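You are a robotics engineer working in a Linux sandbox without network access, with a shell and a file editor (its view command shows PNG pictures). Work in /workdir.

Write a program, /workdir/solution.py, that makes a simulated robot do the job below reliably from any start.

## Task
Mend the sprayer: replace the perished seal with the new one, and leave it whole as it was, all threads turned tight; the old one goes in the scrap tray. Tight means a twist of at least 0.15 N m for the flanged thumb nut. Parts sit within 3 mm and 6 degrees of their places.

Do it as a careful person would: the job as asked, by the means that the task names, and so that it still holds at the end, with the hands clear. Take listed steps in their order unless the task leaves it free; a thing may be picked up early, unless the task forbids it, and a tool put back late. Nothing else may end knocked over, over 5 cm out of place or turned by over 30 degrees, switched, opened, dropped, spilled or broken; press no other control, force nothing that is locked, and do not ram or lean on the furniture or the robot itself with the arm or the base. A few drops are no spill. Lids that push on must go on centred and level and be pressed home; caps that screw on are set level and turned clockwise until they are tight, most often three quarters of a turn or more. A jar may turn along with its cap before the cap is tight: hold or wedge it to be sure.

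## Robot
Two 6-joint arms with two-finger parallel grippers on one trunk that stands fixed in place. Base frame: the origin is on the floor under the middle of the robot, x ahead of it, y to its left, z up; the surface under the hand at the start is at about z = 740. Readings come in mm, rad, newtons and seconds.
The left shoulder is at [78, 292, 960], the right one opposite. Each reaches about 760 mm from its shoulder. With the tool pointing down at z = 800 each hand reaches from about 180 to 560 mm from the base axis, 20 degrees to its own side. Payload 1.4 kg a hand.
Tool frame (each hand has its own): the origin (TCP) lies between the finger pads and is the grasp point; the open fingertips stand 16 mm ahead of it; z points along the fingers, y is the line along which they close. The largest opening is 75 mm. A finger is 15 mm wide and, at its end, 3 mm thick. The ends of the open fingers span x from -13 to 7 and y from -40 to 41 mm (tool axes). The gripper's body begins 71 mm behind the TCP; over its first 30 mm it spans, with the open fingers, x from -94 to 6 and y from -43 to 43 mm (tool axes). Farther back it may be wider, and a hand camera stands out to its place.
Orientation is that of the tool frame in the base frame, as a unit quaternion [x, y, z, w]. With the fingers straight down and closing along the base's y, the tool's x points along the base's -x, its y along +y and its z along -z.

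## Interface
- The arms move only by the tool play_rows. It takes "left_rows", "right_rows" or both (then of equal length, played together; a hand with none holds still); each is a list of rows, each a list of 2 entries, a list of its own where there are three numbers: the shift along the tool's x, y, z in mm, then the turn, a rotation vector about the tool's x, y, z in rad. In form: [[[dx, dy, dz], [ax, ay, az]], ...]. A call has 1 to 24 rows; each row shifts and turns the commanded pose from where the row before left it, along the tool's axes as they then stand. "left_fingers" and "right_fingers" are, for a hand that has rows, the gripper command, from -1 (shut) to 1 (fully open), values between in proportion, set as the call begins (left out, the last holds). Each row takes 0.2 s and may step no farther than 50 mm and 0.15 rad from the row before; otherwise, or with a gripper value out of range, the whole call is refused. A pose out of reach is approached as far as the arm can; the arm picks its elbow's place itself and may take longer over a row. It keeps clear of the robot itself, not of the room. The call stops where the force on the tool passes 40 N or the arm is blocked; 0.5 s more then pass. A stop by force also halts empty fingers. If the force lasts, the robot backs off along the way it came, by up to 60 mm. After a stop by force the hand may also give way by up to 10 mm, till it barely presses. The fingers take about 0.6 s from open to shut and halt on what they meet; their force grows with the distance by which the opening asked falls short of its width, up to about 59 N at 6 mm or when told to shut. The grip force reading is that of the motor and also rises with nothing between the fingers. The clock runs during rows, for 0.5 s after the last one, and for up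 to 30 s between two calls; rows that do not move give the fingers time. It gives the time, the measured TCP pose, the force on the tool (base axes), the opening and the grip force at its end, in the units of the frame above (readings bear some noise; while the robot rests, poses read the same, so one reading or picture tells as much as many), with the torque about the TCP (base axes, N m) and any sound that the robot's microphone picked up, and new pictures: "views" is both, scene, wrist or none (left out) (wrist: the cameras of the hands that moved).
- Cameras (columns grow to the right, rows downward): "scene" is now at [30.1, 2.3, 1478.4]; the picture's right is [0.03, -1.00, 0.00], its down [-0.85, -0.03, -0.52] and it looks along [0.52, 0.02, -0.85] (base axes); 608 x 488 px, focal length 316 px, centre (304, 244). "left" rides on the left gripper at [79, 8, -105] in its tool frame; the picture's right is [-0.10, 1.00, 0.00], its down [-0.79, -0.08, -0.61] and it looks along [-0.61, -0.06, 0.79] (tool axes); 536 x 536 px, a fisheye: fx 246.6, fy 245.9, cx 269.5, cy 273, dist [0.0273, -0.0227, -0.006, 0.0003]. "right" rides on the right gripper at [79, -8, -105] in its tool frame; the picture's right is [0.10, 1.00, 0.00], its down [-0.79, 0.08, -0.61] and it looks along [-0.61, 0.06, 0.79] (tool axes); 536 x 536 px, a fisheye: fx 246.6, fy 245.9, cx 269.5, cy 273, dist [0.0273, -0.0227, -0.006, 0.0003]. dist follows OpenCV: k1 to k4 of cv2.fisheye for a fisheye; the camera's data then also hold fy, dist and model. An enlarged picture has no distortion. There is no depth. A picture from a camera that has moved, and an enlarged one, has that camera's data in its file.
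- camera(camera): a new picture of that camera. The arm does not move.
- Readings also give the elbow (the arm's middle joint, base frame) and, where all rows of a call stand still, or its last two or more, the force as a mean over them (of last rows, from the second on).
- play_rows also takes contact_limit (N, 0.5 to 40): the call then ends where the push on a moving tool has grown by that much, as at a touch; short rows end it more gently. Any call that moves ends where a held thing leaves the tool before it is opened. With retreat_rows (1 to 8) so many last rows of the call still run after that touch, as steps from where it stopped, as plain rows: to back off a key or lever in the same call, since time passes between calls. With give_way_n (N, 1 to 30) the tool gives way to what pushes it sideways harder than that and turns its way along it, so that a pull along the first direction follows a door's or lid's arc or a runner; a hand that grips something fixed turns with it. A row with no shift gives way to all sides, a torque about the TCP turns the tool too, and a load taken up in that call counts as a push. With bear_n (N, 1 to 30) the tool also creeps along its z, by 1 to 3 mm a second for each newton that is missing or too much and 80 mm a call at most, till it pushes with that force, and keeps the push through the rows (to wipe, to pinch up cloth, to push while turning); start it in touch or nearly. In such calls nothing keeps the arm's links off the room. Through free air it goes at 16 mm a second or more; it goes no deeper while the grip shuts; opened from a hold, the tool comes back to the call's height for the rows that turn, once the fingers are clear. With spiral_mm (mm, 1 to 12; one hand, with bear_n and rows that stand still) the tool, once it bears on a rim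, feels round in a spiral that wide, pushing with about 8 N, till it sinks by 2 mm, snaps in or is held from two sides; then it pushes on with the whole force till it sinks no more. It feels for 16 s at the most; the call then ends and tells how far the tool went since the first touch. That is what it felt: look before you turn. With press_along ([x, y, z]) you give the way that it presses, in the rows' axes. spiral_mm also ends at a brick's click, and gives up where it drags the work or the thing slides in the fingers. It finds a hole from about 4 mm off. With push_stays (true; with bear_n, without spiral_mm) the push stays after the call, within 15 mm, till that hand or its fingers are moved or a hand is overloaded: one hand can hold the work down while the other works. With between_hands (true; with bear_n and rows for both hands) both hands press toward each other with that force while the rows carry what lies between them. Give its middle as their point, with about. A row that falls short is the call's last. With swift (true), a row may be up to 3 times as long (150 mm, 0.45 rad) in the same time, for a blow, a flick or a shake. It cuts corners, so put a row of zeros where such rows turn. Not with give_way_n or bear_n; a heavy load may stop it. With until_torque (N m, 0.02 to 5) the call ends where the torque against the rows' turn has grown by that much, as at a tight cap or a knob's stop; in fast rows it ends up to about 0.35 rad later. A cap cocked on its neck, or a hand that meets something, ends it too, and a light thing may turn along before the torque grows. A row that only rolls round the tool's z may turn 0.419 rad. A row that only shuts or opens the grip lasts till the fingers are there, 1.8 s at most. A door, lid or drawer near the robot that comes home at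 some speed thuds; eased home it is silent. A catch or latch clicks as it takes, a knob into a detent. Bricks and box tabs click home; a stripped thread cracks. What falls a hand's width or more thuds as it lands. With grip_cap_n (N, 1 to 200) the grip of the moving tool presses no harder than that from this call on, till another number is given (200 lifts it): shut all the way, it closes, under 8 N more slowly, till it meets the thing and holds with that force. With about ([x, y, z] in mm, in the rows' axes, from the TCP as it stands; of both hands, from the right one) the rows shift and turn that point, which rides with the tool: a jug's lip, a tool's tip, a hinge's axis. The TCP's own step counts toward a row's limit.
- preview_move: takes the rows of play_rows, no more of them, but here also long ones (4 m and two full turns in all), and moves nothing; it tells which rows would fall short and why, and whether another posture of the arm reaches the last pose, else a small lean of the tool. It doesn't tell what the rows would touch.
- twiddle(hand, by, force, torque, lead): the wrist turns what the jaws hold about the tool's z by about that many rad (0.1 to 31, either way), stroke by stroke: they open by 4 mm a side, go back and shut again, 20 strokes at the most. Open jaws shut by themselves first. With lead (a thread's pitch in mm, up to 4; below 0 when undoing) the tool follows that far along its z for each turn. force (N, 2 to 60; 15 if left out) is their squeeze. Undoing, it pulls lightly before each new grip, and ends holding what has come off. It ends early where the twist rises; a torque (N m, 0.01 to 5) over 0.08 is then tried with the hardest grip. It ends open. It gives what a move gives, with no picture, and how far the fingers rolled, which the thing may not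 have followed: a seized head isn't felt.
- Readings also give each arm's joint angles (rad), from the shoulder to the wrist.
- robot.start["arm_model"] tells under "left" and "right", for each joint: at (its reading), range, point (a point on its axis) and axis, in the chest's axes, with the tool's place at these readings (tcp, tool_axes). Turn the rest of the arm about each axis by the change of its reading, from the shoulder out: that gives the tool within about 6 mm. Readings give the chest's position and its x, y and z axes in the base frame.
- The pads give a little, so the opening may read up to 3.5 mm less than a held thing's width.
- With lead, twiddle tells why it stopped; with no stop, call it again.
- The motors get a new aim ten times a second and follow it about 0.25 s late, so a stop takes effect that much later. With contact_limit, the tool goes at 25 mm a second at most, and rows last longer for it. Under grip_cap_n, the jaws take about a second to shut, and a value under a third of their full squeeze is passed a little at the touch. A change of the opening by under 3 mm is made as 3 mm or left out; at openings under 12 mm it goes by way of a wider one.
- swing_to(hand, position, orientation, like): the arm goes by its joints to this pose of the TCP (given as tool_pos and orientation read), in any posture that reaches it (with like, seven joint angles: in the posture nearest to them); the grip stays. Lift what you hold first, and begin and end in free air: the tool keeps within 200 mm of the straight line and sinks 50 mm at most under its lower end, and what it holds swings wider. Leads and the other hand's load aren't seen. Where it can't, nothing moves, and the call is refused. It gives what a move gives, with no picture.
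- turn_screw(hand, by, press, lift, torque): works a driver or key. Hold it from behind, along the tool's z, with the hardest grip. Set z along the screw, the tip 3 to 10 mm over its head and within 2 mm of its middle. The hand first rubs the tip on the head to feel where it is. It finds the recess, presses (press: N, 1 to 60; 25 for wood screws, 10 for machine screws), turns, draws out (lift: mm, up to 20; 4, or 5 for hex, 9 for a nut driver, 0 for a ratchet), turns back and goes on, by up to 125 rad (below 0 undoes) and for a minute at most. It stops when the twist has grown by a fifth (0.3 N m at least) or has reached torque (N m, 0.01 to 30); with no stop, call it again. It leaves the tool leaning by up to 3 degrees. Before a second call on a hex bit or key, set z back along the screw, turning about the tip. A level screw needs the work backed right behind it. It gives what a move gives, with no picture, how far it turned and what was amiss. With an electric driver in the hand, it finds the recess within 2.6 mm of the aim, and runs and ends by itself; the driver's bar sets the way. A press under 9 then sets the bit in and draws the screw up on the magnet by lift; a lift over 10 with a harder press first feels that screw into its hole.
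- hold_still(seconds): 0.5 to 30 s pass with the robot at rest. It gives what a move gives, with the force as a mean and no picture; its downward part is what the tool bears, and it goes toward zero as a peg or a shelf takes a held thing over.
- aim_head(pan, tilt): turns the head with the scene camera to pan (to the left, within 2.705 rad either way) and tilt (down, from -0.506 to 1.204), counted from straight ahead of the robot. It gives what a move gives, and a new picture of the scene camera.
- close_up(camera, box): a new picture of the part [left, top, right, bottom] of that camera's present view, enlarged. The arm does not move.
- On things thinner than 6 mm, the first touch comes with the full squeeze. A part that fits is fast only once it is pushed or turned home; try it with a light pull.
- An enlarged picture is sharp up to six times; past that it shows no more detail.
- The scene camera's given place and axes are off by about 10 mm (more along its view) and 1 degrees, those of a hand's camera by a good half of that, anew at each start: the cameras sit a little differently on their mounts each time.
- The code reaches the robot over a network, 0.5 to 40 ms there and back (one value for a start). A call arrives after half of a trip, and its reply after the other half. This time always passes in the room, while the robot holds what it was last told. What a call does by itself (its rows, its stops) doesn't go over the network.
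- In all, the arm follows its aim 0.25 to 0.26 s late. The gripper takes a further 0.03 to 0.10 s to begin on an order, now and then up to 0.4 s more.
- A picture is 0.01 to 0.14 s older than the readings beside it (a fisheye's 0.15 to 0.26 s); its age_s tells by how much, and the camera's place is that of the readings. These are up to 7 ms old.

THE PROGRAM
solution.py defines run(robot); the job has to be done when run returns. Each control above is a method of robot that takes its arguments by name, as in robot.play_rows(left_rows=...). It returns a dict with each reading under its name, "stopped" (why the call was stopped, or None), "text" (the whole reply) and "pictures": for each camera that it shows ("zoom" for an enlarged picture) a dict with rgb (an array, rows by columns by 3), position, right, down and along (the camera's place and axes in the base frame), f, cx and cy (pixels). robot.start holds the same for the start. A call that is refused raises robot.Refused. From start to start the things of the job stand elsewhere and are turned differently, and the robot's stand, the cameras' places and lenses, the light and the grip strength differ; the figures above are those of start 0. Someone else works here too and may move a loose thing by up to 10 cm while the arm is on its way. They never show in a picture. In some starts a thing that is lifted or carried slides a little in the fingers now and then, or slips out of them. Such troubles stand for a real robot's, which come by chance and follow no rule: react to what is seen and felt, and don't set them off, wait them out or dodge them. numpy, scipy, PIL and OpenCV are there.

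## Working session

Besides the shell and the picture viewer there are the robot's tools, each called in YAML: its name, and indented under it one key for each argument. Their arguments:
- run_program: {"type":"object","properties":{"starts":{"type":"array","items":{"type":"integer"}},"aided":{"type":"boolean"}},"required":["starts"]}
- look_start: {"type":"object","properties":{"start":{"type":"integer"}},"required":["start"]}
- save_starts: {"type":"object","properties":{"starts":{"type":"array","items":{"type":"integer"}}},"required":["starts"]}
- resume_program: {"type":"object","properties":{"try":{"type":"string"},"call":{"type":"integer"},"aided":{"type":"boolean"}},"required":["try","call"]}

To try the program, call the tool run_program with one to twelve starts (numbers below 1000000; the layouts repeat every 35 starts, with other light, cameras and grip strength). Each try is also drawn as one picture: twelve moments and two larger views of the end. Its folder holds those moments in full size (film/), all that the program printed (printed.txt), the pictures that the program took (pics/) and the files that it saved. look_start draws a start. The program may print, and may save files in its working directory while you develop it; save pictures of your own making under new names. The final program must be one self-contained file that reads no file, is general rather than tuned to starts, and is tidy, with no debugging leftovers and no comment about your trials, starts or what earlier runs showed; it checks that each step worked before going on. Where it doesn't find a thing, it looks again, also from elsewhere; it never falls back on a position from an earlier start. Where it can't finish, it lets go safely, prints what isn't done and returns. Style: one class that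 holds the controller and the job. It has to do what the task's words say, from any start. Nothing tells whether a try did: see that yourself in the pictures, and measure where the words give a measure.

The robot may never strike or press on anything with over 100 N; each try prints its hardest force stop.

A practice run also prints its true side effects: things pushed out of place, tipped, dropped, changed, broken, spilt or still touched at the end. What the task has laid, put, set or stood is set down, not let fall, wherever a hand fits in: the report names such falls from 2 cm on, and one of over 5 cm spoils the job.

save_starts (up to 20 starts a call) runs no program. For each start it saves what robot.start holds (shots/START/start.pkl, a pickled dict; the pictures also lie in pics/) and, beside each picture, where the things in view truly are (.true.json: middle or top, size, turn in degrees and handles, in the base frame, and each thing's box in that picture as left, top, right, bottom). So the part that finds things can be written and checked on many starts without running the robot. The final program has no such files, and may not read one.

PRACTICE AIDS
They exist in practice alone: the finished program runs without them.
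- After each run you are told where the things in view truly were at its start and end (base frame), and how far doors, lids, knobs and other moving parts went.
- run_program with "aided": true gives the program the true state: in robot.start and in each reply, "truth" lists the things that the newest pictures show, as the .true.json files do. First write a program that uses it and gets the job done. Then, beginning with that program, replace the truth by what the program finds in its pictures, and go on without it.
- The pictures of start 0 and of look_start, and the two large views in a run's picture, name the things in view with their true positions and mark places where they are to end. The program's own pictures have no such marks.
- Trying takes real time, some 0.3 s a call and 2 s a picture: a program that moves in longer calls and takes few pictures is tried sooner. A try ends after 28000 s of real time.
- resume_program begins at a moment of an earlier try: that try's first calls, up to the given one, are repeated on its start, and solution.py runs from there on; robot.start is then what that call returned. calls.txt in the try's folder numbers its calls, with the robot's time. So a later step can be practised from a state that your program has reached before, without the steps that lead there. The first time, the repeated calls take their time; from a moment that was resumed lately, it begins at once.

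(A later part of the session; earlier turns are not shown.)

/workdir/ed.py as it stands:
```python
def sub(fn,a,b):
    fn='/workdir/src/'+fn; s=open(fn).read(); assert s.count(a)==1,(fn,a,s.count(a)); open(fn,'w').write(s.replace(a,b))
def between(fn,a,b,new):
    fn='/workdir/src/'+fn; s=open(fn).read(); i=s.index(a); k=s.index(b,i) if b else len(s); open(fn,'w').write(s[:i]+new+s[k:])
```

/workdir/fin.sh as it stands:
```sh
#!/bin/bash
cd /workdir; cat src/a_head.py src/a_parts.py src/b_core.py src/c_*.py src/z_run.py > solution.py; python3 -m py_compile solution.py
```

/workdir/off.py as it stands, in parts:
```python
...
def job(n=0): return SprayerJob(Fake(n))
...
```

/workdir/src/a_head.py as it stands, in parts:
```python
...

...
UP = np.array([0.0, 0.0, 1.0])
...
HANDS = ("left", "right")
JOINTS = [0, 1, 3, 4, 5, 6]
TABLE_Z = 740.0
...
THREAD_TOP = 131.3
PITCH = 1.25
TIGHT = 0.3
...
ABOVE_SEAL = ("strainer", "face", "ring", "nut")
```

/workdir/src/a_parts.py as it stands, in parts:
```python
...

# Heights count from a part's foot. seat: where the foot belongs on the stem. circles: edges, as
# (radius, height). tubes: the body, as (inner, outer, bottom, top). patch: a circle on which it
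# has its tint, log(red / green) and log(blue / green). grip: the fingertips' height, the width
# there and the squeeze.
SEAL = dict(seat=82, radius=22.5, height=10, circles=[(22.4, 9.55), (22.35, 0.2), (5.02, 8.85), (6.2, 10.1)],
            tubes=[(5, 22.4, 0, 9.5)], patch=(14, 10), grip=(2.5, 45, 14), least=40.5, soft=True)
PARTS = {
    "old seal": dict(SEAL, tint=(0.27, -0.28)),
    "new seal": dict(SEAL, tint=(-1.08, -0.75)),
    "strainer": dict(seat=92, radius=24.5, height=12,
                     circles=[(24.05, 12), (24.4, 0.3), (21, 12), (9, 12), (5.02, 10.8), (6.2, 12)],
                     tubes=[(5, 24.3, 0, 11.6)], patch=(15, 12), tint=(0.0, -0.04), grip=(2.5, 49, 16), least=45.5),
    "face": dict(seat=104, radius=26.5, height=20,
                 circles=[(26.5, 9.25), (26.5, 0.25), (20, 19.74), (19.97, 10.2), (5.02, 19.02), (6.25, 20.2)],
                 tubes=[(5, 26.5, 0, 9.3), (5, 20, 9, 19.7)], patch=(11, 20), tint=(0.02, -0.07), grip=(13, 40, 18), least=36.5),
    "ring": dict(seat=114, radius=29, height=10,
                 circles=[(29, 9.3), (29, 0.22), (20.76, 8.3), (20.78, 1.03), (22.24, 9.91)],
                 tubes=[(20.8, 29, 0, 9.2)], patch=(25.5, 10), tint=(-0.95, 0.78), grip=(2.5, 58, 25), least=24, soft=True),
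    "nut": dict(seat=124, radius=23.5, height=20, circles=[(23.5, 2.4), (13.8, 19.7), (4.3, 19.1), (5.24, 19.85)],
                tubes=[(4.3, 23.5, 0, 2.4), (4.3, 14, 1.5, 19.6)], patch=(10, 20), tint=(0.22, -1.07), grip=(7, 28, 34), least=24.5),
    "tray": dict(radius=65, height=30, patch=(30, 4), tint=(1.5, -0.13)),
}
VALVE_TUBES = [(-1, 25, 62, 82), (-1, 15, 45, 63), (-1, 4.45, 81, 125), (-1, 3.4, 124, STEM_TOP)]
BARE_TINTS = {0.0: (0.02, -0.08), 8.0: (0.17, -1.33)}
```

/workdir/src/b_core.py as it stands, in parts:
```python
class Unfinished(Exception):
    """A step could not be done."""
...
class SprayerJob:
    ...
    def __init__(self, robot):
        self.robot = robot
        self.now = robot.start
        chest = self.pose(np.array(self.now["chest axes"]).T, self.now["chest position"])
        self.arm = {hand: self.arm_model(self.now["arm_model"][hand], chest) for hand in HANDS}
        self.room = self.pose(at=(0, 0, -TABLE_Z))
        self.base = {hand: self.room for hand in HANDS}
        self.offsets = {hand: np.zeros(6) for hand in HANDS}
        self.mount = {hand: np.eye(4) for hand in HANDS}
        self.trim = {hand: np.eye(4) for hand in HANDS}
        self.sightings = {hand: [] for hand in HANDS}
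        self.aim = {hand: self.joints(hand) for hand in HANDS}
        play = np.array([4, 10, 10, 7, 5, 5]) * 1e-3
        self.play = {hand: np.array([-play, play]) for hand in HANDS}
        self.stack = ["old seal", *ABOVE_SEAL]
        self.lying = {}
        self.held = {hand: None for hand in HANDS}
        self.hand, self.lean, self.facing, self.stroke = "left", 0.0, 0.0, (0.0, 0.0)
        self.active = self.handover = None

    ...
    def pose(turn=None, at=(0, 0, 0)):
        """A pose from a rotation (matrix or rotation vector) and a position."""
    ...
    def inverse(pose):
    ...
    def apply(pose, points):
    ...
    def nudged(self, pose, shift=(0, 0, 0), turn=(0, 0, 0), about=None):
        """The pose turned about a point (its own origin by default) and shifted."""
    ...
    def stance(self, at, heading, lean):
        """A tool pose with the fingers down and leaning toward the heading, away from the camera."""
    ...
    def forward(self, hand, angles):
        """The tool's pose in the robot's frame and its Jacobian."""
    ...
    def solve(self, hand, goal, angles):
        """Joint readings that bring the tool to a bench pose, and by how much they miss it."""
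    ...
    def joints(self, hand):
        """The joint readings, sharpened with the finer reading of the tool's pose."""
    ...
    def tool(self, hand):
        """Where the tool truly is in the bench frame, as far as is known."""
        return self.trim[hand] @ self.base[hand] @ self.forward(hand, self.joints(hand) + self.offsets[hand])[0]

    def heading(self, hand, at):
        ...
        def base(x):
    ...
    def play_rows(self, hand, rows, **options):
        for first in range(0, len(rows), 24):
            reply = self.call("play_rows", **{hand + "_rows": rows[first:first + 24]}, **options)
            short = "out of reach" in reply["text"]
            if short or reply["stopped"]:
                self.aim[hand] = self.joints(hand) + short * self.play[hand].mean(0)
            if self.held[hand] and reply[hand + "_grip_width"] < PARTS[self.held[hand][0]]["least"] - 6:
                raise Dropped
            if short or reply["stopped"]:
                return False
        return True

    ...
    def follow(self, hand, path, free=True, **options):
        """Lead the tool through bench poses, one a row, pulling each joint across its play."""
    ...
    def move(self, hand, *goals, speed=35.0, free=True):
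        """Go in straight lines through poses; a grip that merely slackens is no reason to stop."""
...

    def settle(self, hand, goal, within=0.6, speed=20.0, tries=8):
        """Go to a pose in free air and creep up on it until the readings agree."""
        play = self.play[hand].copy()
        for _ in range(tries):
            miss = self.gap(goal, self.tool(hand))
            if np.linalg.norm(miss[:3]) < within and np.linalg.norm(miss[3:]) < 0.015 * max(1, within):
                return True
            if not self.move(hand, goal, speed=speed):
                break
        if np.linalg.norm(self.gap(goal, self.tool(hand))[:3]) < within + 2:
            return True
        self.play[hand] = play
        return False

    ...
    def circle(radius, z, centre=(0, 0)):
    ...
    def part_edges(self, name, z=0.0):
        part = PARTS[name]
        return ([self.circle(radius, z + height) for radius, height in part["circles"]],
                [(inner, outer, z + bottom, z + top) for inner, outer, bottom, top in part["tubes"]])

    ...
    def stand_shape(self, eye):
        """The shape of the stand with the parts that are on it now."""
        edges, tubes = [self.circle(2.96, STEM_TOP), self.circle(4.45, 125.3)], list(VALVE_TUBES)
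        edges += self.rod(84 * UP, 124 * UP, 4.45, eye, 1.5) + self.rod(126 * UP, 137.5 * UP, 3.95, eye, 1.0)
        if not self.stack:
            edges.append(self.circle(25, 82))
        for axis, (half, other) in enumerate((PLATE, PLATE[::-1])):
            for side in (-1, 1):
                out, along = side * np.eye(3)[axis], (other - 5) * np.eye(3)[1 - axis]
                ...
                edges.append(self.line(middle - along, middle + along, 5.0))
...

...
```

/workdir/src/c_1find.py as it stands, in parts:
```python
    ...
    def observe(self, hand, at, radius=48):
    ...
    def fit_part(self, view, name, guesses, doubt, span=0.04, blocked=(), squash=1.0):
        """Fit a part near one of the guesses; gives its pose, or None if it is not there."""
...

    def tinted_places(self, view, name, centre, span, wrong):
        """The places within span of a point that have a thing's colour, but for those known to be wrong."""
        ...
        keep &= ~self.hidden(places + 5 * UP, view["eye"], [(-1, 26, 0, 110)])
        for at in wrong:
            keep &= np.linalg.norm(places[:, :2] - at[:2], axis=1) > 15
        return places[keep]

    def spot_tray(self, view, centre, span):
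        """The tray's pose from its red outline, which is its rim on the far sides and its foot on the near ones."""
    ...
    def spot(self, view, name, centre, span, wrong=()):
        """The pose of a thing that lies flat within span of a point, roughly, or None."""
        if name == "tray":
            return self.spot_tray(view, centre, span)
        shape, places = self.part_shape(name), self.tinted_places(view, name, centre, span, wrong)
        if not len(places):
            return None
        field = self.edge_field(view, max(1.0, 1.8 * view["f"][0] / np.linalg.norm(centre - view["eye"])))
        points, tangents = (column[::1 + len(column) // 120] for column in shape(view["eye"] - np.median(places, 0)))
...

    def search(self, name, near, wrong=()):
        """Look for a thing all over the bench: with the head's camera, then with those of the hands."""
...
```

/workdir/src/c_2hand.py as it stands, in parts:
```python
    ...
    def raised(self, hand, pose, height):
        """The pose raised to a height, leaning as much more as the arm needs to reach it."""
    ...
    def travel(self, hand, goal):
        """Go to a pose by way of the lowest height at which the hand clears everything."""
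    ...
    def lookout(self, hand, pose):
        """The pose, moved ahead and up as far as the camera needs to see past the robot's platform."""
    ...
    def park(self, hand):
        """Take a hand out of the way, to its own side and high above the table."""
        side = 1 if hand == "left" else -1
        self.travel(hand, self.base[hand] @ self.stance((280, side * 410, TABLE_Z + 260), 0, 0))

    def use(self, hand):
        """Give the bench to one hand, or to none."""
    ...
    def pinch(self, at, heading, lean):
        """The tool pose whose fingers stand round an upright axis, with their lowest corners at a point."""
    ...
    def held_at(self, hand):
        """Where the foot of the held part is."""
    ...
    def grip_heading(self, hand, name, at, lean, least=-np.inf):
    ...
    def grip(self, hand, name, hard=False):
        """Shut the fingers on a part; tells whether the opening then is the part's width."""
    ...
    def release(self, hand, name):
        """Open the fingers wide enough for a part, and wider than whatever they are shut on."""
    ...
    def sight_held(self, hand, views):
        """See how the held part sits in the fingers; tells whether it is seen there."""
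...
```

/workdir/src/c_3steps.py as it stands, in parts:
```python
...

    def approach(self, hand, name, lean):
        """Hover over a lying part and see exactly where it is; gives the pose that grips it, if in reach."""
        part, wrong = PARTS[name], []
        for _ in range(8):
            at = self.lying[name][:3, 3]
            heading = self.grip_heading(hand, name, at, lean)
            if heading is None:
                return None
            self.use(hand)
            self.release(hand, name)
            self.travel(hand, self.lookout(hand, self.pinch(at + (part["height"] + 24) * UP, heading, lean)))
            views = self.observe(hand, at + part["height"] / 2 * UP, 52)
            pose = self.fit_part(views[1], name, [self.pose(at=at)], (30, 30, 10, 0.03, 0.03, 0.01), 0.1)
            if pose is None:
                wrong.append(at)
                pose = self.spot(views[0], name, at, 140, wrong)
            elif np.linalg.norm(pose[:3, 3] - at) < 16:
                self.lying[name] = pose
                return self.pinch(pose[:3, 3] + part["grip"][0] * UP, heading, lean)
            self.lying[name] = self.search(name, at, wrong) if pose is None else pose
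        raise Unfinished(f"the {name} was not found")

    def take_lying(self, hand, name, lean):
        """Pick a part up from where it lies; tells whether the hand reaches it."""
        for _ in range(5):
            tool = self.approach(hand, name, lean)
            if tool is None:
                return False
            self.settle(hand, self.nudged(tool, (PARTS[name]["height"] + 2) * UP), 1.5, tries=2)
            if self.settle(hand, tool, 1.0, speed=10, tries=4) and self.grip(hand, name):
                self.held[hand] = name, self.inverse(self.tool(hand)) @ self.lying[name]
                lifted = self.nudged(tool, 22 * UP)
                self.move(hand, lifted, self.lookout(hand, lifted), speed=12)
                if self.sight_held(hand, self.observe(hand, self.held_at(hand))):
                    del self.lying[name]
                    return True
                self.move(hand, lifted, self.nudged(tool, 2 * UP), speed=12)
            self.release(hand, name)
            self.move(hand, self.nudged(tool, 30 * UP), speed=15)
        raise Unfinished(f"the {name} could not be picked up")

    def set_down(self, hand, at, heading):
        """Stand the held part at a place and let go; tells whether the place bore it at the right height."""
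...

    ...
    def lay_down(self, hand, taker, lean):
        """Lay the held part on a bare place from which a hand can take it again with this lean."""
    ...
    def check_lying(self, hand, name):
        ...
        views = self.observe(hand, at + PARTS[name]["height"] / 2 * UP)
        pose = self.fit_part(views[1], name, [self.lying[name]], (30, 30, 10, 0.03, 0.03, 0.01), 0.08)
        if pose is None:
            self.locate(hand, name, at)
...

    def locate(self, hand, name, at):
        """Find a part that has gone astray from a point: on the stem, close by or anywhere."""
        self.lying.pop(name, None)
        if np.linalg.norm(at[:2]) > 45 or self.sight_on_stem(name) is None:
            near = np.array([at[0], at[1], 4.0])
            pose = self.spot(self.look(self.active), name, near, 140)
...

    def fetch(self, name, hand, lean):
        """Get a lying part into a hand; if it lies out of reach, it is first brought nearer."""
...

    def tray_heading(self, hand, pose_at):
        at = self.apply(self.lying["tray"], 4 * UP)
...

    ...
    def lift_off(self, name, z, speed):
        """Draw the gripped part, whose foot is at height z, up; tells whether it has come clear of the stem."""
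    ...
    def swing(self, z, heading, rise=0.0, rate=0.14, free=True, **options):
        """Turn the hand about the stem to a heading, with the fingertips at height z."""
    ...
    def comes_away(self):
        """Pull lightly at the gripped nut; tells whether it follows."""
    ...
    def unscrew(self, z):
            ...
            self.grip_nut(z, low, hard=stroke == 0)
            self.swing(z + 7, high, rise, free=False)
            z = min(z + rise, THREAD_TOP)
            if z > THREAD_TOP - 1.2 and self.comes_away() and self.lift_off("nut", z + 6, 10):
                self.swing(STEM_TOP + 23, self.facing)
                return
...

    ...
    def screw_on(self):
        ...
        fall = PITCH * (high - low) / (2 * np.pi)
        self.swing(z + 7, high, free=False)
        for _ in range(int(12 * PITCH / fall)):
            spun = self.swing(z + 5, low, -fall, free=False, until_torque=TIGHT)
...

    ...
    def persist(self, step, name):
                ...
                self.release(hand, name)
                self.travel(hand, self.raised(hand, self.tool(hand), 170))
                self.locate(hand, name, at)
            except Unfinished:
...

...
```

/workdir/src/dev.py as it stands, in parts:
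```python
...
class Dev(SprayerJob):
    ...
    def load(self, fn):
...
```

```bash
cd /workdir && cat > m1.py <<'E'
from off import *
import itertools
j=job(0)
def margin(h,T):
    a,m=j.solve(h,T,np.array([.35,.2,2.2,-.8,.5,1.3]))
    lo,hi=j.arm[h]['range'].T
    return (np.minimum(a-lo,hi-a).min() if m<0.5 else -1),a
FL=j.pose((np.pi,0,0),(0,0,20))
R=np.array([[0,-1,0],[0,0,-1],[1,0,0]],float)
rolls=np.arange(-3.14,3.15,0.393)
print('       ',rolls)
for x,z in itertools.product((300,360,420),(260,320,380,440)):
    M=j.pose(at=(x,10,z))@j.pose(R)
    for lean in (0.,0.3):
        print(x,z,'giver',lean,np.array([min(margin('left',j.nudged(M@j.pose(r*UP)@FL@j.pinch(13*UP,0,lean),-d*M[:3,2]))[0] for d in (0,50)) for r in rolls]))
    for lean in (0.,0.18):
        print(x,z,'taker',lean,np.array([min(margin('right',M@j.pinch(d*UP,r,lean))[0] for d in (7,60)) for r in rolls]))
E
python3 m1.py
```

```text
        [-3.14 -2.75 -2.35 -1.96 -1.57 -1.17 -0.78 -0.39  0.    0.4   0.79  1.18  1.58  1.97  2.36  2.76  3.15]
300 260 giver 0.0 [-1.   -1.   -1.    0.1   0.19  0.19  0.2   0.21  0.23  0.25  0.23  0.17  0.13 -1.   -1.   -1.   -1.  ]
300 260 giver 0.3 [-1.   -1.   -1.    0.24  0.21 -1.   -1.   -1.   -1.   -1.   -1.   -1.   -1.   -1.   -1.   -1.   -1.  ]
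300 260 taker 0.0 [-1.   -1.   -1.    0.1   0.2   0.2   0.21  0.22  0.24  0.26  0.23  0.17  0.14 -1.   -1.   -1.   -1.  ]
300 260 taker 0.18 [-1.   -1.   -1.    0.2   0.23 -1.   -1.   -1.   -1.   -1.   -1.   -1.    0.05 -1.   -1.   -1.   -1.  ]
300 320 giver 0.0 [-1.   -1.   -1.    0.1   0.19  0.19  0.2   0.21  0.23  0.25  0.27  0.28  0.26 -1.   -1.   -1.   -1.  ]
300 320 giver 0.3 [-1.   -1.   -1.    0.24  0.36  0.26 -1.   -1.   -1.   -1.   -1.   -1.   -1.   -1.   -1.   -1.   -1.  ]
300 320 taker 0.0 [-1.   -1.   -1.    0.1   0.2   0.2   0.21  0.22  0.24  0.26  0.28  0.29  0.26 -1.   -1.   -1.   -1.  ]
300 320 taker 0.18 [-1.   -1.   -1.    0.2   0.39  0.38  0.16 -1.   -1.   -1.   -1.   -1.    0.05 -1.   -1.   -1.   -1.  ]
300 380 giver 0.0 [-1.   -1.   -1.    0.1   0.19  0.19  0.2   0.21  0.23  0.25  0.27  0.28  0.28 -1.   -1.   -1.   -1.  ]
300 380 giver 0.3 [-1.   -1.   -1.    0.24  0.49  0.48  0.27 -1.   -1.   -1.   -1.   -1.   -1.   -1.   -1.   -1.   -1.  ]
300 380 taker 0.0 [-1.   -1.   -1.    0.1   0.2   0.2   0.21  0.22  0.24  0.26  0.28  0.29  0.3  -1.   -1.   -1.   -1.  ]
300 380 taker 0.18 [-1.   -1.   -1.    0.2   0.39  0.38  0.36  0.29  0.12 -1.   -1.    0.08  0.05 -1.   -1.   -1.   -1.  ]
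300 440 giver 0.0 [-1.   -1.   -1.    0.1   0.19  0.19  0.2   0.21  0.23  0.25  0.27  0.28  0.28 -1.   -1.   -1.   -1.  ]
300 440 giver 0.3 [-1.   -1.   -1.    0.24  0.49  0.5   0.47  0.25 -1.   -1.   -1.   -1.   -1.   -1.   -1.   -1.   -1.  ]
300 440 taker 0.0 [-1.   -1.   -1.    0.1   0.2   0.2   0.21  0.22  0.24  0.26  0.28  0.29  0.3  -1.   -1.   -1.   -1.  ]
300 440 taker 0.18 [-1.   -1.   -1.    0.2   0.39  0.38  0.36  0.32  0.27  0.21  0.15  0.08  0.05 -1.   -1.   -1.   -1.  ]
360 260 giver 0.0 [-1.   -1.   -1.    0.1   0.15  0.15  0.16  0.17  0.18  0.19  0.2   0.21  0.21 -1.   -1.   -1.   -1.  ]
360 260 giver 0.3 [-1.   -1.    0.04  0.27  0.28 -1.   -1.   -1.   -1.   -1.   -1.   -1.   -1.   -1.   -1.   -1.   -1.  ]
360 260 taker 0.0 [-1.   -1.   -1.    0.1   0.16  0.16  0.17  0.17  0.19  0.2   0.21  0.22  0.22 -1.   -1.   -1.   -1.  ]
360 260 taker 0.18 [-1.   -1.   -1.    0.22  0.31  0.07 -1.   -1.   -1.   -1.   -1.   -1.   -1.   -1.   -1.   -1.   -1.  ]
360 320 giver 0.0 [-1.   -1.   -1.    0.1   0.15  0.15  0.16  0.17  0.18  0.19  0.2   0.21  0.21 -1.   -1.   -1.   -1.  ]
360 320 giver 0.3 [-1.   -1.    0.04  0.27  0.46  0.24 -1.   -1.   -1.   -1.   -1.   -1.   -1.   -1.   -1.   -1.   -1.  ]
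360 320 taker 0.0 [-1.   -1.   -1.    0.1   0.16  0.16  0.17  0.17  0.19  0.2   0.21  0.22  0.22 -1.   -1.   -1.   -1.  ]
360 320 taker 0.18 [-1.   -1.   -1.    0.22  0.34  0.33  0.13 -1.   -1.   -1.   -1.   -1.   -1.   -1.   -1.   -1.   -1.  ]
360 380 giver 0.0 [-1.   -1.   -1.    0.1   0.15  0.15  0.16  0.17  0.18  0.19  0.2   0.21  0.21 -1.   -1.   -1.   -1.  ]
360 380 giver 0.3 [-1.   -1.    0.04  0.27  0.46  0.45  0.19 -1.   -1.   -1.   -1.   -1.   -1.   -1.   -1.   -1.   -1.  ]
360 380 taker 0.0 [-1.   -1.   -1.    0.1   0.16  0.16  0.17  0.17  0.19  0.2   0.21  0.22  0.22 -1.   -1.   -1.   -1.  ]
360 380 taker 0.18 [-1.   -1.   -1.    0.22  0.34  0.33  0.31  0.18 -1.   -1.   -1.   -1.   -1.   -1.   -1.   -1.   -1.  ]
360 440 giver 0.0 [-1.   -1.   -1.    0.1   0.15  0.15  0.16  0.17  0.18  0.19  0.2   0.21  0.21 -1.   -1.   -1.   -1.  ]
360 440 giver 0.3 [-1.   -1.    0.04  0.27  0.46  0.45  0.42  0.13 -1.   -1.   -1.   -1.   -1.   -1.   -1.   -1.   -1.  ]
360 440 taker 0.0 [-1.   -1.   -1.    0.1   0.16  0.16  0.17  0.17  0.19  0.2   0.21  0.22  0.22 -1.   -1.   -1.   -1.  ]
360 440 taker 0.18 [-1.   -1.   -1.    0.22  0.34  0.33  0.31  0.28  0.23  0.04 -1.   -1.   -1.   -1.   -1.   -1.   -1.  ]
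420 260 giver 0.0 [-1.   -1.   -1.    0.1   0.12  0.12  0.13  0.13  0.14  0.15  0.16  0.17  0.17 -1.   -1.   -1.   -1.  ]
420 260 giver 0.3 [-1.   -1.    0.08  0.28  0.37 -1.   -1.   -1.   -1.   -1.   -1.   -1.   -1.   -1.   -1.   -1.   -1.  ]
420 260 taker 0.0 [-1.   -1.   -1.    0.1   0.13  0.13  0.14  0.14  0.15  0.16  0.17  0.17  0.18 -1.   -1.   -1.   -1.  ]
420 260 taker 0.18 [-1.   -1.   -1.    0.24  0.31  0.17 -1.   -1.   -1.   -1.   -1.   -1.   -1.   -1.   -1.   -1.   -1.  ]
420 320 giver 0.0 [-1.   -1.   -1.    0.1   0.12  0.12  0.13  0.13  0.14  0.15  0.16  0.17  0.17 -1.   -1.   -1.   -1.  ]
420 320 giver 0.3 [-1.   -1.    0.08  0.28  0.43  0.27 -1.   -1.   -1.   -1.   -1.   -1.   -1.   -1.   -1.   -1.   -1.  ]
420 320 taker 0.0 [-1.   -1.   -1.    0.1   0.13  0.13  0.14  0.14  0.15  0.16  0.17  0.17  0.18 -1.   -1.   -1.   -1.  ]
420 320 taker 0.18 [-1.   -1.   -1.    0.24  0.31  0.3   0.16 -1.   -1.   -1.   -1.   -1.   -1.   -1.   -1.   -1.   -1.  ]
420 380 giver 0.0 [-1.   -1.   -1.    0.1   0.12  0.12  0.13  0.13  0.14  0.15  0.16  0.17  0.17 -1.   -1.   -1.   -1.  ]
420 380 giver 0.3 [-1.   -1.    0.08  0.28  0.43  0.42  0.18 -1.   -1.   -1.   -1.   -1.   -1.   -1.   -1.   -1.   -1.  ]
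420 380 taker 0.0 [-1.   -1.   -1.    0.1   0.13  0.13  0.14  0.14  0.15  0.16  0.17  0.17  0.18 -1.   -1.   -1.   -1.  ]
420 380 taker 0.18 [-1.   -1.   -1.    0.24  0.31  0.3   0.28  0.15 -1.   -1.   -1.   -1.   -1.   -1.   -1.   -1.   -1.  ]
420 440 giver 0.0 [-1.   -1.   -1.    0.1   0.12  0.12  0.13  0.13  0.14  0.15  0.16  0.17  0.17 -1.   -1.   -1.   -1.  ]
420 440 giver 0.3 [-1.   -1.    0.08  0.28  0.43  0.42  0.4   0.09 -1.   -1.   -1.   -1.   -1.   -1.   -1.   -1.   -1.  ]
420 440 taker 0.0 [-1.   -1.   -1.    0.1   0.13  0.13  0.14  0.14  0.15  0.16  0.17  0.17  0.18 -1.   -1.   -1.   -1.  ]
420 440 taker 0.18 [-1.   -1.   -1.    0.24  0.31  0.3   0.28  0.25  0.15 -1.   -1.   -1.   -1.   -1.   -1.   -1.   -1.  ]
```

```bash
cd /workdir && cp -r src src_027 && python3 - <<'E'
from ed import *
import re
# descriptions
between('a_parts.py','# Heights count','VALVE_TUBES','''# Heights count from a part's foot. seat: where the foot belongs on the stem. circles: edges, as
# (radius, height). tubes: the body, as (inner, outer, bottom, top). patch: a circle on which it
# has its tint, log(red / green) and log(blue / green). grip: the fingertips' height, the width
# there and the squeeze. least: the smallest opening that this grip may read.
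SEAL = dict(
    seat=82, radius=22.5, height=10, grip=(2.5, 45, 14), least=40.5, soft=True, patch=(14, 10),
    circles=[(22.4, 9.55), (22.35, 0.2), (5.02, 8.85), (6.2, 10.1)], tubes=[(5, 22.4, 0, 9.5)])
PARTS = {
    "old seal": dict(SEAL, tint=(0.27, -0.28)),
    "new seal": dict(SEAL, tint=(-1.08, -0.75)),
    "strainer": dict(
        seat=92, radius=24.5, height=12, grip=(2.5, 49, 16), least=45.5, patch=(15, 12), tint=(0.0, -0.04),
        circles=[(24.05, 12), (24.4, 0.3), (21, 12), (9, 12), (5.02, 10.8), (6.2, 12)],
        tubes=[(5, 24.3, 0, 11.6)]),
    "face": dict(
        seat=104, radius=26.5, height=20, grip=(13, 40, 18), least=36.5, patch=(11, 20), tint=(0.02, -0.07),
        circles=[(26.5, 9.25), (26.5, 0.25), (20, 19.74), (19.97, 10.2), (5.02, 19.02), (6.25, 20.2)],
        tubes=[(5, 26.5, 0, 9.3), (5, 20, 9, 19.7)]),
    "ring": dict(
        seat=114, radius=29, height=10, grip=(2.5, 58, 25), least=24, soft=True, patch=(25.5, 10), tint=(-0.95, 0.78),
        circles=[(29, 9.3), (29, 0.22), (20.76, 8.3), (20.78, 1.03), (22.24, 9.91)],
        tubes=[(20.8, 29, 0, 9.2)]),
    "nut": dict(
        seat=124, radius=23.5, height=20, grip=(7, 28, 34), least=24.5, patch=(10, 20), tint=(0.22, -1.07),
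        circles=[(23.5, 2.4), (13.8, 19.7), (4.3, 19.1), (5.24, 19.85)],
        tubes=[(4.3, 23.5, 0, 2.4), (4.3, 14, 1.5, 19.6)]),
    "tray": dict(radius=65, height=30, patch=(30, 4), tint=(1.5, -0.13)),
}
UPTURNED = {
    "face": dict(
        PARTS["face"], grip=(12, 53, 18), least=49.5,
        circles=[(26.5, 19.5), (26.5, 10.5), (5.02, 19.0), (6.25, 20.1)],
        tubes=[(5, 26.5, 10.7, 19.6), (5, 20, 0.3, 11)]),
    "nut": dict(
        PARTS["nut"], grip=(12, 47, 25), least=43.5,
        circles=[(23.5, 19.8), (23.5, 17.6), (4.3, 19.1), (5.24, 20)],
        tubes=[(4.3, 23.5, 17.6, 19.8), (4.3, 14, 0.4, 18.5)]),
}
''')
for f in ('b_core.py','c_1find.py','c_2hand.py','c_3steps.py'):
    s=open('src/'+f).read()
    s=s.replace('PARTS[name]','self.parts[name]').replace('PARTS[self.held[hand][0]]','self.parts[self.held[hand][0]]')
    open('src/'+f,'w').write(s)
sub('b_core.py','''        self.stack = ["old seal", *ABOVE_SEAL]
''','''        self.parts = dict(PARTS)
        self.stack = ["old seal", *ABOVE_SEAL]
''')
sub('b_core.py','''        return self.trim[hand] @ self.base[hand] @ self.forward(hand, self.joints(hand) + self.offsets[hand])[0]
''','''        return self.tool_at(hand, self.joints(hand))

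    def tool_at(self, hand, angles):
        return self.trim[hand] @ self.base[hand] @ self.forward(hand, angles + self.offsets[hand])[0]
''')
sub('b_core.py','''    def settle(self''','''    def bend(self, hand, goal):
        """Go to a pose by turning all joints evenly, as a wide turn of the wrist needs."""
        start, end = self.joints(hand), self.solve(hand, goal, self.arm[hand]["at"])[0]
        shares = (1 - np.cos(np.linspace(0, np.pi, 25)[1:])) / 2
        return self.follow(hand, [self.tool_at(hand, start + share * (end - start)) for share in shares])

    def settle(self''')
# finding
sub('c_1find.py','''    def tinted_places(self''','''    def either_way_up(self, name, find):
        """The pose that find gives for a part taken as upright, or else as upside down, which it then counts as."""
        for part in filter(None, (PARTS[name], UPTURNED.get(name))):
            self.parts[name] = part
            pose = find()
            if pose is not None:
                return pose
        self.parts[name] = PARTS[name]
        return None

    def fit_lying(self, view, name, at):
        """Fit a part that lies near a point, flat or else leaning on something; gives its pose, or None."""
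        flat = [self.pose(at=at)]
        leaning = [self.pose(0.28 * way, at + 5 * UP) for way in self.circle(1, 0)[0][::2]]
        for guesses, tilt in ((flat, 0.03), (leaning, 0.15)):
            pose = self.either_way_up(
                name, lambda: self.fit_part(view, name, guesses, (30, 30, 10, tilt, tilt, 0.01), 0.1))
            if pose is not None:
                return pose
        return None

    def tinted_places(self''')
sub('c_1find.py','''        for at in wrong:
            keep &= np.linalg.norm(places[:, :2] - at[:2], axis=1) > 15
''','''        taken = [(pose[:3, 3], 28) for other, pose in self.lying.items() if other not in (name, "tray")]
        for at, radius in taken + [(at, 15) for at in wrong]:
            keep &= np.linalg.norm(places[:, :2] - at[:2], axis=1) > radius
''')
sub('c_1find.py','''            return self.spot_tray(view, centre, span)
        shape,''','''            return self.spot_tray(view, centre, span)
        return self.either_way_up(name, lambda: self.spot_part(view, name, centre, span, wrong))

    def spot_part(self, view, name, centre, span, wrong):
        shape,''')
sub('c_2hand.py','''        side = 1 if hand == "left" else -1
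        self.travel(hand, self.base[hand] @ self.stance((280, side * 410, TABLE_Z + 260), 0, 0))
''','''        goal = self.base[hand] @ self.stance((280, SIDE[hand] * 410, TABLE_Z + 260), 0, 0)
        if self.tool(hand)[2, 2] > -0.5:
            self.bend(hand, goal)
        self.travel(hand, goal)
''')
sub('a_head.py','''JOINTS =''','''SIDE = {"left": 1, "right": -1}
JOINTS =''')
between('c_3steps.py','    def approach(','    def set_down(','''    def approach(self, hand, name, lean):
        """Hover over a lying part and see exactly where it is; gives the pose that grips it, if in reach."""
        wrong = []
        for _ in range(8):
            part, at = self.parts[name], self.lying[name][:3, 3]
            heading = self.grip_heading(hand, name, at, lean)
            if heading is None:
                return None
            self.use(hand)
            self.release(hand, name)
            self.travel(hand, self.lookout(hand, self.pinch(at + (part["height"] + 24) * UP, heading, lean)))
            views = self.observe(hand, at + part["height"] / 2 * UP, 52)
            pose = self.fit_lying(views[1], name, at)
            if pose is None:
                wrong.append(at)
                pose = self.spot(views[0], name, at, 140, wrong)
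            elif np.linalg.norm(pose[:3, 3] - at) < 16 and self.parts[name] is part:
                self.lying[name] = pose
                return self.pinch(self.apply(pose, part["grip"][0] * UP), heading, lean)
            self.lying[name] = self.search(name, at, wrong) if pose is None else pose
        raise Unfinished(f"the {name} was not found")

    def take_lying(self, hand, name, lean):
        """Pick a part up from where it lies; tells whether the hand reaches it."""
        for _ in range(5):
            tool = self.approach(hand, name, lean)
            if tool is None:
                return False
            self.settle(hand, self.nudged(tool, (self.parts[name]["height"] + 2) * UP), 1.5, tries=2)
            if self.settle(hand, tool, 1.0, speed=10, tries=4) and self.grip(hand, name):
                self.held[hand] = name, self.inverse(self.tool(hand)) @ self.lying[name]
                lifted = self.nudged(tool, 22 * UP)
                self.move(hand, lifted, self.lookout(hand, lifted), speed=12)
                if self.sight_held(hand, self.observe(hand, self.held_at(hand))):
                    del self.lying[name]
                    return True
                self.move(hand, lifted, self.nudged(tool, 2 * UP), speed=12)
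            self.release(hand, name)
            self.move(hand, self.nudged(tool, 30 * UP), speed=15)
        raise Unfinished(f"the {name} could not be picked up")

''')
sub('c_3steps.py','''        pose = self.fit_part(views[1], name, [self.lying[name]], (30, 30, 10, 0.03, 0.03, 0.01), 0.08)
''','''        pose = self.fit_lying(views[1], name, at)
''')
sub('c_3steps.py','''        self.lying.pop(name, None)
''','''        self.lying.pop(name, None)
        self.parts[name] = PARTS[name]
''')
between('c_3steps.py','    def fetch(','    def tray_heading(','''    def meeting(self, giver):
        """The pose in which a hand holds a part out for the other, high between the arms, with its free end first."""
        turn = Rotation.from_euler("ZXZ", SIDE[giver] * np.array([-0.15, np.pi / 2, np.pi / 2])).as_matrix()
        return self.room @ self.pose(turn, (340, 0, TABLE_Z + 330))

    def take_offered(self, hand, name, pose):
        """Grip a part that the other hand holds out at about this pose; tells whether that worked."""
        part, roll = self.parts[name], 0 if hand == "right" else np.pi
        self.release(hand, name)
        self.bend(hand, pose @ self.pinch(70 * UP, roll, 0))
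        for height in (44, 30, part["grip"][0]):
            view = self.observe(hand, self.apply(pose, 10 * UP), 58)[1]
            pose = self.fit_part(view, name, [pose], (30, 30, 30, 0.1, 0.1, 0.1), 0.13)
            if pose is None or not self.settle(hand, pose @ self.pinch(height * UP, roll, 0), 1.0, speed=10):
                return False
        if self.grip(hand, name):
            self.held[hand] = name, self.inverse(self.tool(hand)) @ pose
        else:
            self.release(hand, name)
        return bool(self.held[hand])

    def turn_over(self, giver):
        """Pass an upturned part to the other hand, which takes it by its head."""
        (name, in_hand), taker = self.held[giver], HANDS[giver == "left"]
        self.use(taker)
        self.use(giver)
        upturned, pose = self.parts[name], self.meeting(giver)
        flip = self.pose((np.pi, 0, 0), upturned["height"] * UP)
        upright = self.pose((0, np.arctan2(in_hand[0, 2], in_hand[2, 2]), 0), in_hand[:3, 3])
        self.bend(giver, pose @ self.pose(-SIDE[giver] * np.pi / 2 * UP) @ flip @ self.inverse(upright))
        self.parts[name] = PARTS[name]
        if self.take_offered(taker, name, pose):
            self.release(giver, name)
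            self.active = taker
        else:
            self.parts[name] = upturned
        idle = giver if self.active == taker else taker
        self.move(idle, self.tool(idle) @ self.pose(at=-50 * UP), speed=12)
        self.park(idle)
        self.park(self.active)

    def fetch(self, name, hand, lean):
        """Get a lying part into a hand; one that lies out of reach, askew or upside down is first laid down anew."""
        ways = [(hand, lean)] + [(helper, slant) for slant in (0.3, 0.0, 0.55, -0.2) for helper in HANDS]
        for _ in range(4):
            way = next((way for way in ways if self.take_lying(way[0], name, way[1])), None)
            if way is None:
                break
            if self.parts[name] is not PARTS[name]:
                self.turn_over(self.active)
            elif way == ways[0] and (self.tool(hand) @ self.held[hand][1])[2, 2] > np.cos(0.16):
                return
            self.lay_down(self.active, hand, lean)
        raise Unfinished(f"the {name} lies out of reach")

''')
sub('c_3steps.py','''                self.travel(hand, self.raised(hand, self.tool(hand), 170))
''','''                if self.tool(hand)[2, 3] < 170:
                    self.travel(hand, self.raised(hand, self.tool(hand), 170))
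''')
# nut
sub('c_3steps.py','''        self.swing(z + 7, high, free=False)
        for _ in range(int(12 * PITCH / fall)):''','''        for _ in range(int(12 * PITCH / fall)):''')
sub('c_3steps.py','''            self.swing(z + 7, high, rise, free=False)
            z = min(z + rise, THREAD_TOP)
            if z > THREAD_TOP - 1.2 and self.comes_away() and self.lift_off("nut", z + 6, 10):
''','''            loose = {"until_torque": TIGHT} if z > PARTS["nut"]["seat"] + 3 else {}
            spun = self.swing(z + 7, high, rise, free=False, **loose)
            z = min(z + rise, THREAD_TOP)
            if (z > THREAD_TOP - 1.2 or not spun) and self.comes_away() and self.lift_off("nut", z + 6, 10):
''')
E
grep -h "comes_away\|swing z13[6-9].* to [0-9]" runs/027_start{48,36,84}/dbg.txt | cut -c1-200 | head -60; grep -h -B1 "take_lying" runs/02[4-7]*/dbg.txt | grep "fit" | python3 -c "
import sys,re,numpy as np,collections
d=collections.defaultdict(list)
for l in sys.stdin:
    m=re.search(r'fit (.*) q([\d.]+) \(array\(\[.*?\]\), array\(\[(.*?)\]\)',l)
    if m: d[m[1]].append((float(m[2]),np.hypot(*map(float,m[3].split(',')))))
for k,v in d.items(): v=np.array(v); print(k,len(v),'minq',v[:,0].min(),'tilt',np.sort(v[:,1])[-4:].round(1))"
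```

```text
[88 t169.8] swing z136.2 to 0.90 at 0.89 True l [ -2.24  -2.71 153.03] lag [ 4.  3.  5. -2.  8.  9.] F [2.1, -1.0, 2.3] T [-0.03, 0.08, -0.04] w 27.0 33.9
[92 t182.5] swing z136.7 to 0.90 at 0.89 True l [ -2.52  -2.8  152.65] lag [ 2.  6. -4.  4.  6.  5.] F [-4.8, 2.8, -0.9] T [-0.01, -0.03, -0.09] w 26.8 32.9
[92-94 t184.7] comes_away -> False
[98 t197.7] swing z137.2 to 0.90 at 0.89 True l [ -2.17  -1.89 154.92] lag [ 3. 11. -6.  6.  4. 16.] F [-2.3, 1.0, 0.2] T [0.24, 0.12, -0.07] w 26.5 30.0
[98-100 t200.0] comes_away -> False
[106 t214.1] swing z137.8 to 0.90 at 0.89 True l [ -2.14  -1.96 155.88] lag [ 3. 10.  3. -1.  2. 16.] F [-2.0, -0.1, -1.3] T [0.22, 0.15, -0.03] w 26.5 30.0
[106-108 t216.6] comes_away -> False
[112 t229.9] swing z138.3 to 0.90 at 0.90 True l [ -2.32  -2.31 155.51] lag [  4.   0.  18. -15.   9.   5.] F [-4.9, 3.4, -1.2] T [-0.14, -0.1, -0.05] w 26.8 29.0
[112-114 t232.4] comes_away -> False
[118 t245.2] swing z138.3 to 0.90 at 0.90 True l [ -1.42  -1.65 154.97] lag [ 5.  4.  7. -4.  5.  4.] F [1.1, 0.2, 1.1] T [0.0, 0.0, -0.01] w 27.0 33.5
[118-119 t246.8] comes_away -> True
[569 t780.2] swing z138.3 to 0.79 at 0.78 True l [ -5.05  -1.77 153.54] lag [ 7.  6. -6. -9. 15. 23.] F [-4.7, 2.3, -1.8] T [-0.19, -0.07, -0.13] w 26.8 27.3
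[89 t172.7] swing z136.1 to 0.92 at 0.92 True l [  1.32   1.32 154.08] lag [ 4. -1. -3.  6.  3. 19.] F [-1.4, 1.8, 0.0] T [-0.03, -0.03, -0.01] w 26.9 33.7
[97 t189.6] swing z136.7 to 0.92 at 0.92 True l [  2.05   2.26 153.89] lag [ 7. -2. -8.  9. -1. 23.] F [-1.2, 1.2, -0.4] T [0.1, 0.14, -0.02] w 27.1 33.6
[97-99 t191.8] comes_away -> False
[103 t205.7] swing z137.3 to 0.92 at 0.92 True l [  1.3    1.02 155.14] lag [ 5.  1. -7.  8.  4. 20.] F [-1.4, 0.3, 0.1] T [0.15, 0.13, -0.01] w 26.9 35.0
[103-105 t207.9] comes_away -> False
[111 t223.2] swing z138.0 to 0.92 at 0.92 True l [  1.61   1.52 154.72] lag [ 7.  3. -8. 12.  3. 21.] F [0.1, -0.2, -0.5] T [0.21, 0.14, -0.05] w 26.9 33.8
[111-113 t225.4] comes_away -> False
[117 t239.3] swing z138.3 to 0.92 at 0.93 True l [  1.67   0.94 156.15] lag [ 6.  4. -4.  6.  5. 15.] F [-0.3, 0.2, 0.6] T [0.01, 0.0, -0.01] w 26.6 33.4
[117-118 t240.8] comes_away -> True
[451 t602.0] swing z138.3 to 0.92 at 0.90 True l [ -0.63  -0.3  152.98] lag [  3.   6. -13.  11.   7.  33.] F [-2.1, 1.5, -0.4] T [-0.09, 0.03, -0.16] w 26.9 32.0
[89 t176.8] swing z136.5 to 1.05 at 1.06 True l [  0.96   1.47 154.52] lag [ -4.   0.  -2.  -2. -15.   1.] F [-0.1, -0.5, 0.5] T [0.18, 0.22, -0.03] w 26.5 28.6
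[95 t192.0] swing z137.1 to 1.05 at 1.06 True l [  1.18   2.25 154.74] lag [ -3.   7.  -5.   1. -17.   6.] F [1.5, -0.3, 1.1] T [0.19, 0.15, -0.04] w 26.5 28.7
[95-97 t194.2] comes_away -> False
[102 t208.9] swing z137.7 to 1.05 at 1.06 True l [  1.35   1.03 155.53] lag [ -5.  -2.   4. -11. -15.   4.] F [-0.5, 1.4, -0.4] T [-0.02, -0.13, 0.01] w 26.5 29.0
[102-104 t211.3] comes_away -> False
[110 t226.5] swing z138.3 to 1.05 at 1.06 True l [  1.16   0.56 156.47] lag [ -6.   8.  -2.  -6. -15.   0.] F [0.7, 0.3, 2.0] T [0.0, 0.01, -0.01] w 26.5 28.9
[110-111 t228.0] comes_away -> True
[505 t613.3] swing z138.3 to 1.06 at 1.02 True l [  0.27   1.59 156.74] lag [ -5.  18.   1. -18.  -6.  39.] F [0.8, 1.1, 2.5] T [-0.08, -0.02, -0.36] w 26.6 29.4
old seal 12 minq 0.84 tilt [0.7 1.  1.1 1.2]
new seal 32 minq 0.81 tilt [1.  1.2 1.3 1.5]
strainer 32 minq 0.88 tilt [0.8 0.8 0.9 0.9]
face 31 minq 0.77 tilt [0.9 0.9 1.  1.1]
ring 29 minq 0.69 tilt [1.5 1.9 1.9 3.2]
nut 29 minq 0.84 tilt [1.2 1.2 1.2 2. ]
```

```bash
cd /workdir && python3 - <<'E'
from ed import *
sub('c_3steps.py','''        part, roll = self.parts[name], 0 if hand == "right" else np.pi
        self.release(hand, name)
        self.bend(hand, pose @ self.pinch(70 * UP, roll, 0))
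        for height in (44, 30, part["grip"][0]):
''','''        self.release(hand, name)
        self.bend(hand, pose @ self.pinch(65 * UP, 0, 0))
        for height in (44, 30, self.parts[name]["grip"][0]):
''')
sub('c_3steps.py','self.pinch(height * UP, roll, 0)','self.pinch(height * UP, 0, 0)')
sub('c_3steps.py','''        upright = self.pose((0, np.arctan2(in_hand[0, 2], in_hand[2, 2]), 0), in_hand[:3, 3])
''','')
sub('c_3steps.py','self.inverse(upright))','self.inverse(in_hand))')
E
cat > m3.py <<'E'
from off import *
from scipy.spatial import cKDTree
j=job(0)
def margin(h,T):
    a,m=j.solve(h,T,j.arm[h]['at']); lo,hi=j.arm[h]['range'].T
    return round(np.minimum(a-lo,hi-a).min(),2) if m<0.5 else -1,a
def path(h,A,B):
    a,b=(j.solve(h,T,j.arm[h]['at'])[0] for T in (A,B))
    return [j.tool_at(h,a+s*(b-a)) for s in np.linspace(0,1,25)]
for g in HANDS:
    t=HANDS[g=='left']; M=j.meeting(g)
    park={h:j.base[h] @ j.stance((280, SIDE[h] * 410, TABLE_Z + 260), 0, 0) for h in HANDS}
    Tt=M@j.pinch(7*UP,0,0); T0=M@j.pinch(65*UP,0,0)
    print(g,'taker',margin(t,Tt),margin(t,T0),margin(t,park[t]))
    for lean in (-0.2,0,0.18,0.3,0.45,0.55):
        Tg=M@j.pose(-SIDE[g]*np.pi/2*UP)@j.pose((np.pi,0,0),20*UP)@j.pinch(12*UP,0,lean); Tb=Tg@j.pose(at=-50*UP)
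        hull=j.hull(g,55); hg=j.apply(Tg,hull); ht=j.apply(Tt,j.hull(t,45))
        p1=np.vstack([j.apply(T,hull) for T in path(g,Tb,park[g])]); p2=np.vstack([j.apply(T,hull) for T in path(t,park[t],T0)])
        print(' lean',lean,margin(g,Tg),margin(g,Tb)[0],'apart',cKDTree(hg).query(ht)[0].min().round(1),cKDTree(p1).query(ht)[0].min().round(1),cKDTree(p2).query(hg)[0].min().round(1),p1.min(0),p1.max(0),p2.min(0),p2.max(0))
E
python3 m3.py
```

```text
left taker (np.float64(0.54), array([ 0.42, -0.18,  2.42, -0.67,  0.57, -0.  ])) (np.float64(0.34), array([ 0.22, -0.3 ,  2.51, -0.64,  0.37, -0.  ])) (np.float64(0.14), array([-0.39,  0.05,  1.69,  1.4 ,  1.57, -0.39]))
 lean -0.2 (-1, array([ 0.37,  0.4 ,  1.96, -0.79,  0.07,  1.57])) -1 apart 8.0 161.0 60.6 [180.    -7.95  31.35] [621.27 465.5  412.75] [ 179.99 -465.5   213.99] [495.42 -59.27 433.85]
 lean 0 (np.float64(0.18), array([ 0.37,  0.28,  2.13, -0.84,  0.22,  1.57])) 0.05 apart 11.8 52.7 61.3 [180.    39.59 200.87] [542.63 465.5  410.  ] [ 179.99 -465.5   213.99] [495.42 -59.27 433.85]
 lean 0.18 (np.float64(0.36), array([ 0.37,  0.17,  2.28, -0.88,  0.4 ,  1.57])) 0.22 apart 14.1 50.7 62.5 [180.    42.12 196.98] [527.59 465.5  410.  ] [ 179.99 -465.5   213.99] [495.42 -59.27 433.85]
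 lean 0.3 (np.float64(0.49), array([ 0.38,  0.1 ,  2.36, -0.89,  0.53,  1.57])) 0.35 apart 15.0 48.5 62.3 [180.    41.17 195.06] [517.28 465.5  410.  ] [ 179.99 -465.5   213.99] [495.42 -59.27 433.85]
 lean 0.45 (np.float64(0.49), array([ 0.42,  0.  ,  2.46, -0.9 ,  0.72,  1.57])) 0.48 apart 16.4 45.5 62.0 [180.    38.99 193.43] [504.03 465.5  410.  ] [ 179.99 -465.5   213.99] [495.42 -59.27 433.85]
 lean 0.55 (np.float64(0.49), array([ 0.45, -0.06,  2.52, -0.89,  0.85,  1.57])) 0.41 apart 17.5 43.2 61.8 [165.36  36.95 193.32] [494.95 465.5  410.  ] [ 179.99 -465.5   213.99] [495.42 -59.27 433.85]
right taker (np.float64(0.54), array([ 0.42, -0.18,  2.42, -0.67,  0.57, -0.  ])) (np.float64(0.34), array([ 0.22, -0.3 ,  2.51, -0.64,  0.37, -0.  ])) (np.float64(0.14), array([-0.39,  0.05,  1.69,  1.4 ,  1.57, -0.39]))
 lean -0.2 (-1, array([ 0.37,  0.4 ,  1.96, -0.79,  0.07,  1.57])) -1 apart 8.0 161.5 60.6 [ 179.99 -465.5    30.34] [621.19   7.89 412.64] [180.    59.27 214.03] [495.4  465.5  433.88]
 lean 0 (np.float64(0.18), array([ 0.37,  0.28,  2.13, -0.84,  0.22,  1.57])) 0.05 apart 11.8 52.7 61.3 [ 179.99 -465.5   200.78] [542.75 -39.59 410.  ] [180.    59.27 214.03] [495.4  465.5  433.88]
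 lean 0.18 (np.float64(0.36), array([ 0.37,  0.17,  2.28, -0.88,  0.4 ,  1.57])) 0.22 apart 14.1 50.7 62.5 [ 179.99 -465.5   196.88] [527.69 -42.13 410.  ] [180.    59.27 214.03] [495.4  465.5  433.88]
 lean 0.3 (np.float64(0.49), array([ 0.38,  0.1 ,  2.36, -0.89,  0.53,  1.57])) 0.35 apart 15.0 48.5 62.3 [ 179.99 -465.5   194.96] [517.38 -41.17 410.  ] [180.    59.27 214.03] [495.4  465.5  433.88]
 lean 0.45 (np.float64(0.49), array([ 0.42,  0.  ,  2.47, -0.9 ,  0.72,  1.57])) 0.48 apart 16.4 45.5 62.0 [ 179.99 -465.5   193.33] [504.13 -38.99 410.  ] [180.    59.27 214.03] [495.4  465.5  433.88]
 lean 0.55 (np.float64(0.49), array([ 0.45, -0.06,  2.52, -0.89,  0.85,  1.57])) 0.41 apart 17.5 43.2 61.8 [ 165.36 -465.5   193.22] [495.06 -36.95 410.  ] [180.    59.27 214.03] [495.4  465.5  433.88]
```

```bash
cd /workdir && python3 - <<'E'
from ed import *
sub('c_3steps.py','(340, 0, TABLE_Z + 330)','(300, 0, TABLE_Z + 370)')
sub('c_3steps.py','if self.parts[name] is not PARTS[name]:','if self.parts[name] is not PARTS[name] and way[1] >= 0:')
E
sed -i 's/p1.min(0),p1.max(0),p2.min(0),p2.max(0))/p1[p1[:,2]<290].max(0),p2[p2[:,2]<290].max(0))/' m3.py; python3 m3.py | head -7; python3 - <<'E'
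import json,glob,numpy as np
for s in range(35):
    for f in glob.glob(f'/workdir/shots/{s}/pics/*scene*.true.json'):
        d=json.load(open(f)); d=d if isinstance(d,list) else d.get('things',d)
        for t in d:
            if t['name']=='leaflet': print(s,t['centre'],t['size'],t.get('yaw'))
E
```

```text
left taker (np.float64(0.6), array([ 0.49, -0.4 ,  2.4 , -0.43,  0.64, -0.  ])) (np.float64(0.38), array([ 0.27, -0.53,  2.47, -0.37,  0.42, -0.  ])) (np.float64(0.14), array([-0.39,  0.05,  1.69,  1.4 ,  1.57, -0.39]))
 lean -0.2 (-1, array([ 0.41,  0.2 ,  2.05, -0.68,  0.07,  1.57])) -1 apart 8.0 151.4 60.6 [582.77 465.5  289.99] [ 434.92 -163.56  289.94]
 lean 0 (np.float64(0.22), array([ 0.41,  0.07,  2.2 , -0.7 ,  0.26,  1.57])) 0.08 apart 11.8 52.7 61.3 [514.76 465.5  290.  ] [ 434.92 -163.56  289.94]
 lean 0.18 (np.float64(0.41), array([ 0.42, -0.05,  2.33, -0.71,  0.45,  1.57])) 0.25 apart 14.1 50.7 61.6 [493.85 465.5  289.98] [ 434.92 -163.56  289.94]
 lean 0.3 (np.float64(0.49), array([ 0.44, -0.14,  2.41, -0.7 ,  0.59,  1.57])) 0.39 apart 15.0 48.5 61.3 [478.53 465.5  289.96] [ 434.92 -163.56  289.94]
 lean 0.45 (np.float64(0.49), array([ 0.48, -0.25,  2.49, -0.67,  0.78,  1.57])) 0.47 apart 16.4 45.5 61.0 [458.61 465.5  289.94] [ 434.92 -163.56  289.94]
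 lean 0.55 (np.float64(0.49), array([ 0.52, -0.32,  2.54, -0.65,  0.92,  1.57])) 0.41 apart 17.5 43.2 60.8 [445.01 465.5  289.97] [ 434.92 -163.56  289.94]
1 [662.0, 31.0, 873.0] [420.0, 193.0, 265.0] -107.0
4 [613.0, -74.0, 873.0] [420.0, 193.0, 265.0] -78.0
16 [669.0, 19.0, 873.0] [420.0, 193.0, 265.0] -94.0
18 [666.0, 22.0, 873.0] [420.0, 193.0, 265.0] -82.0
19 [655.0, -68.0, 873.0] [420.0, 193.0, 265.0] -94.0
25 [704.0, 197.0, 873.0] [420.0, 193.0, 265.0] -84.0
```

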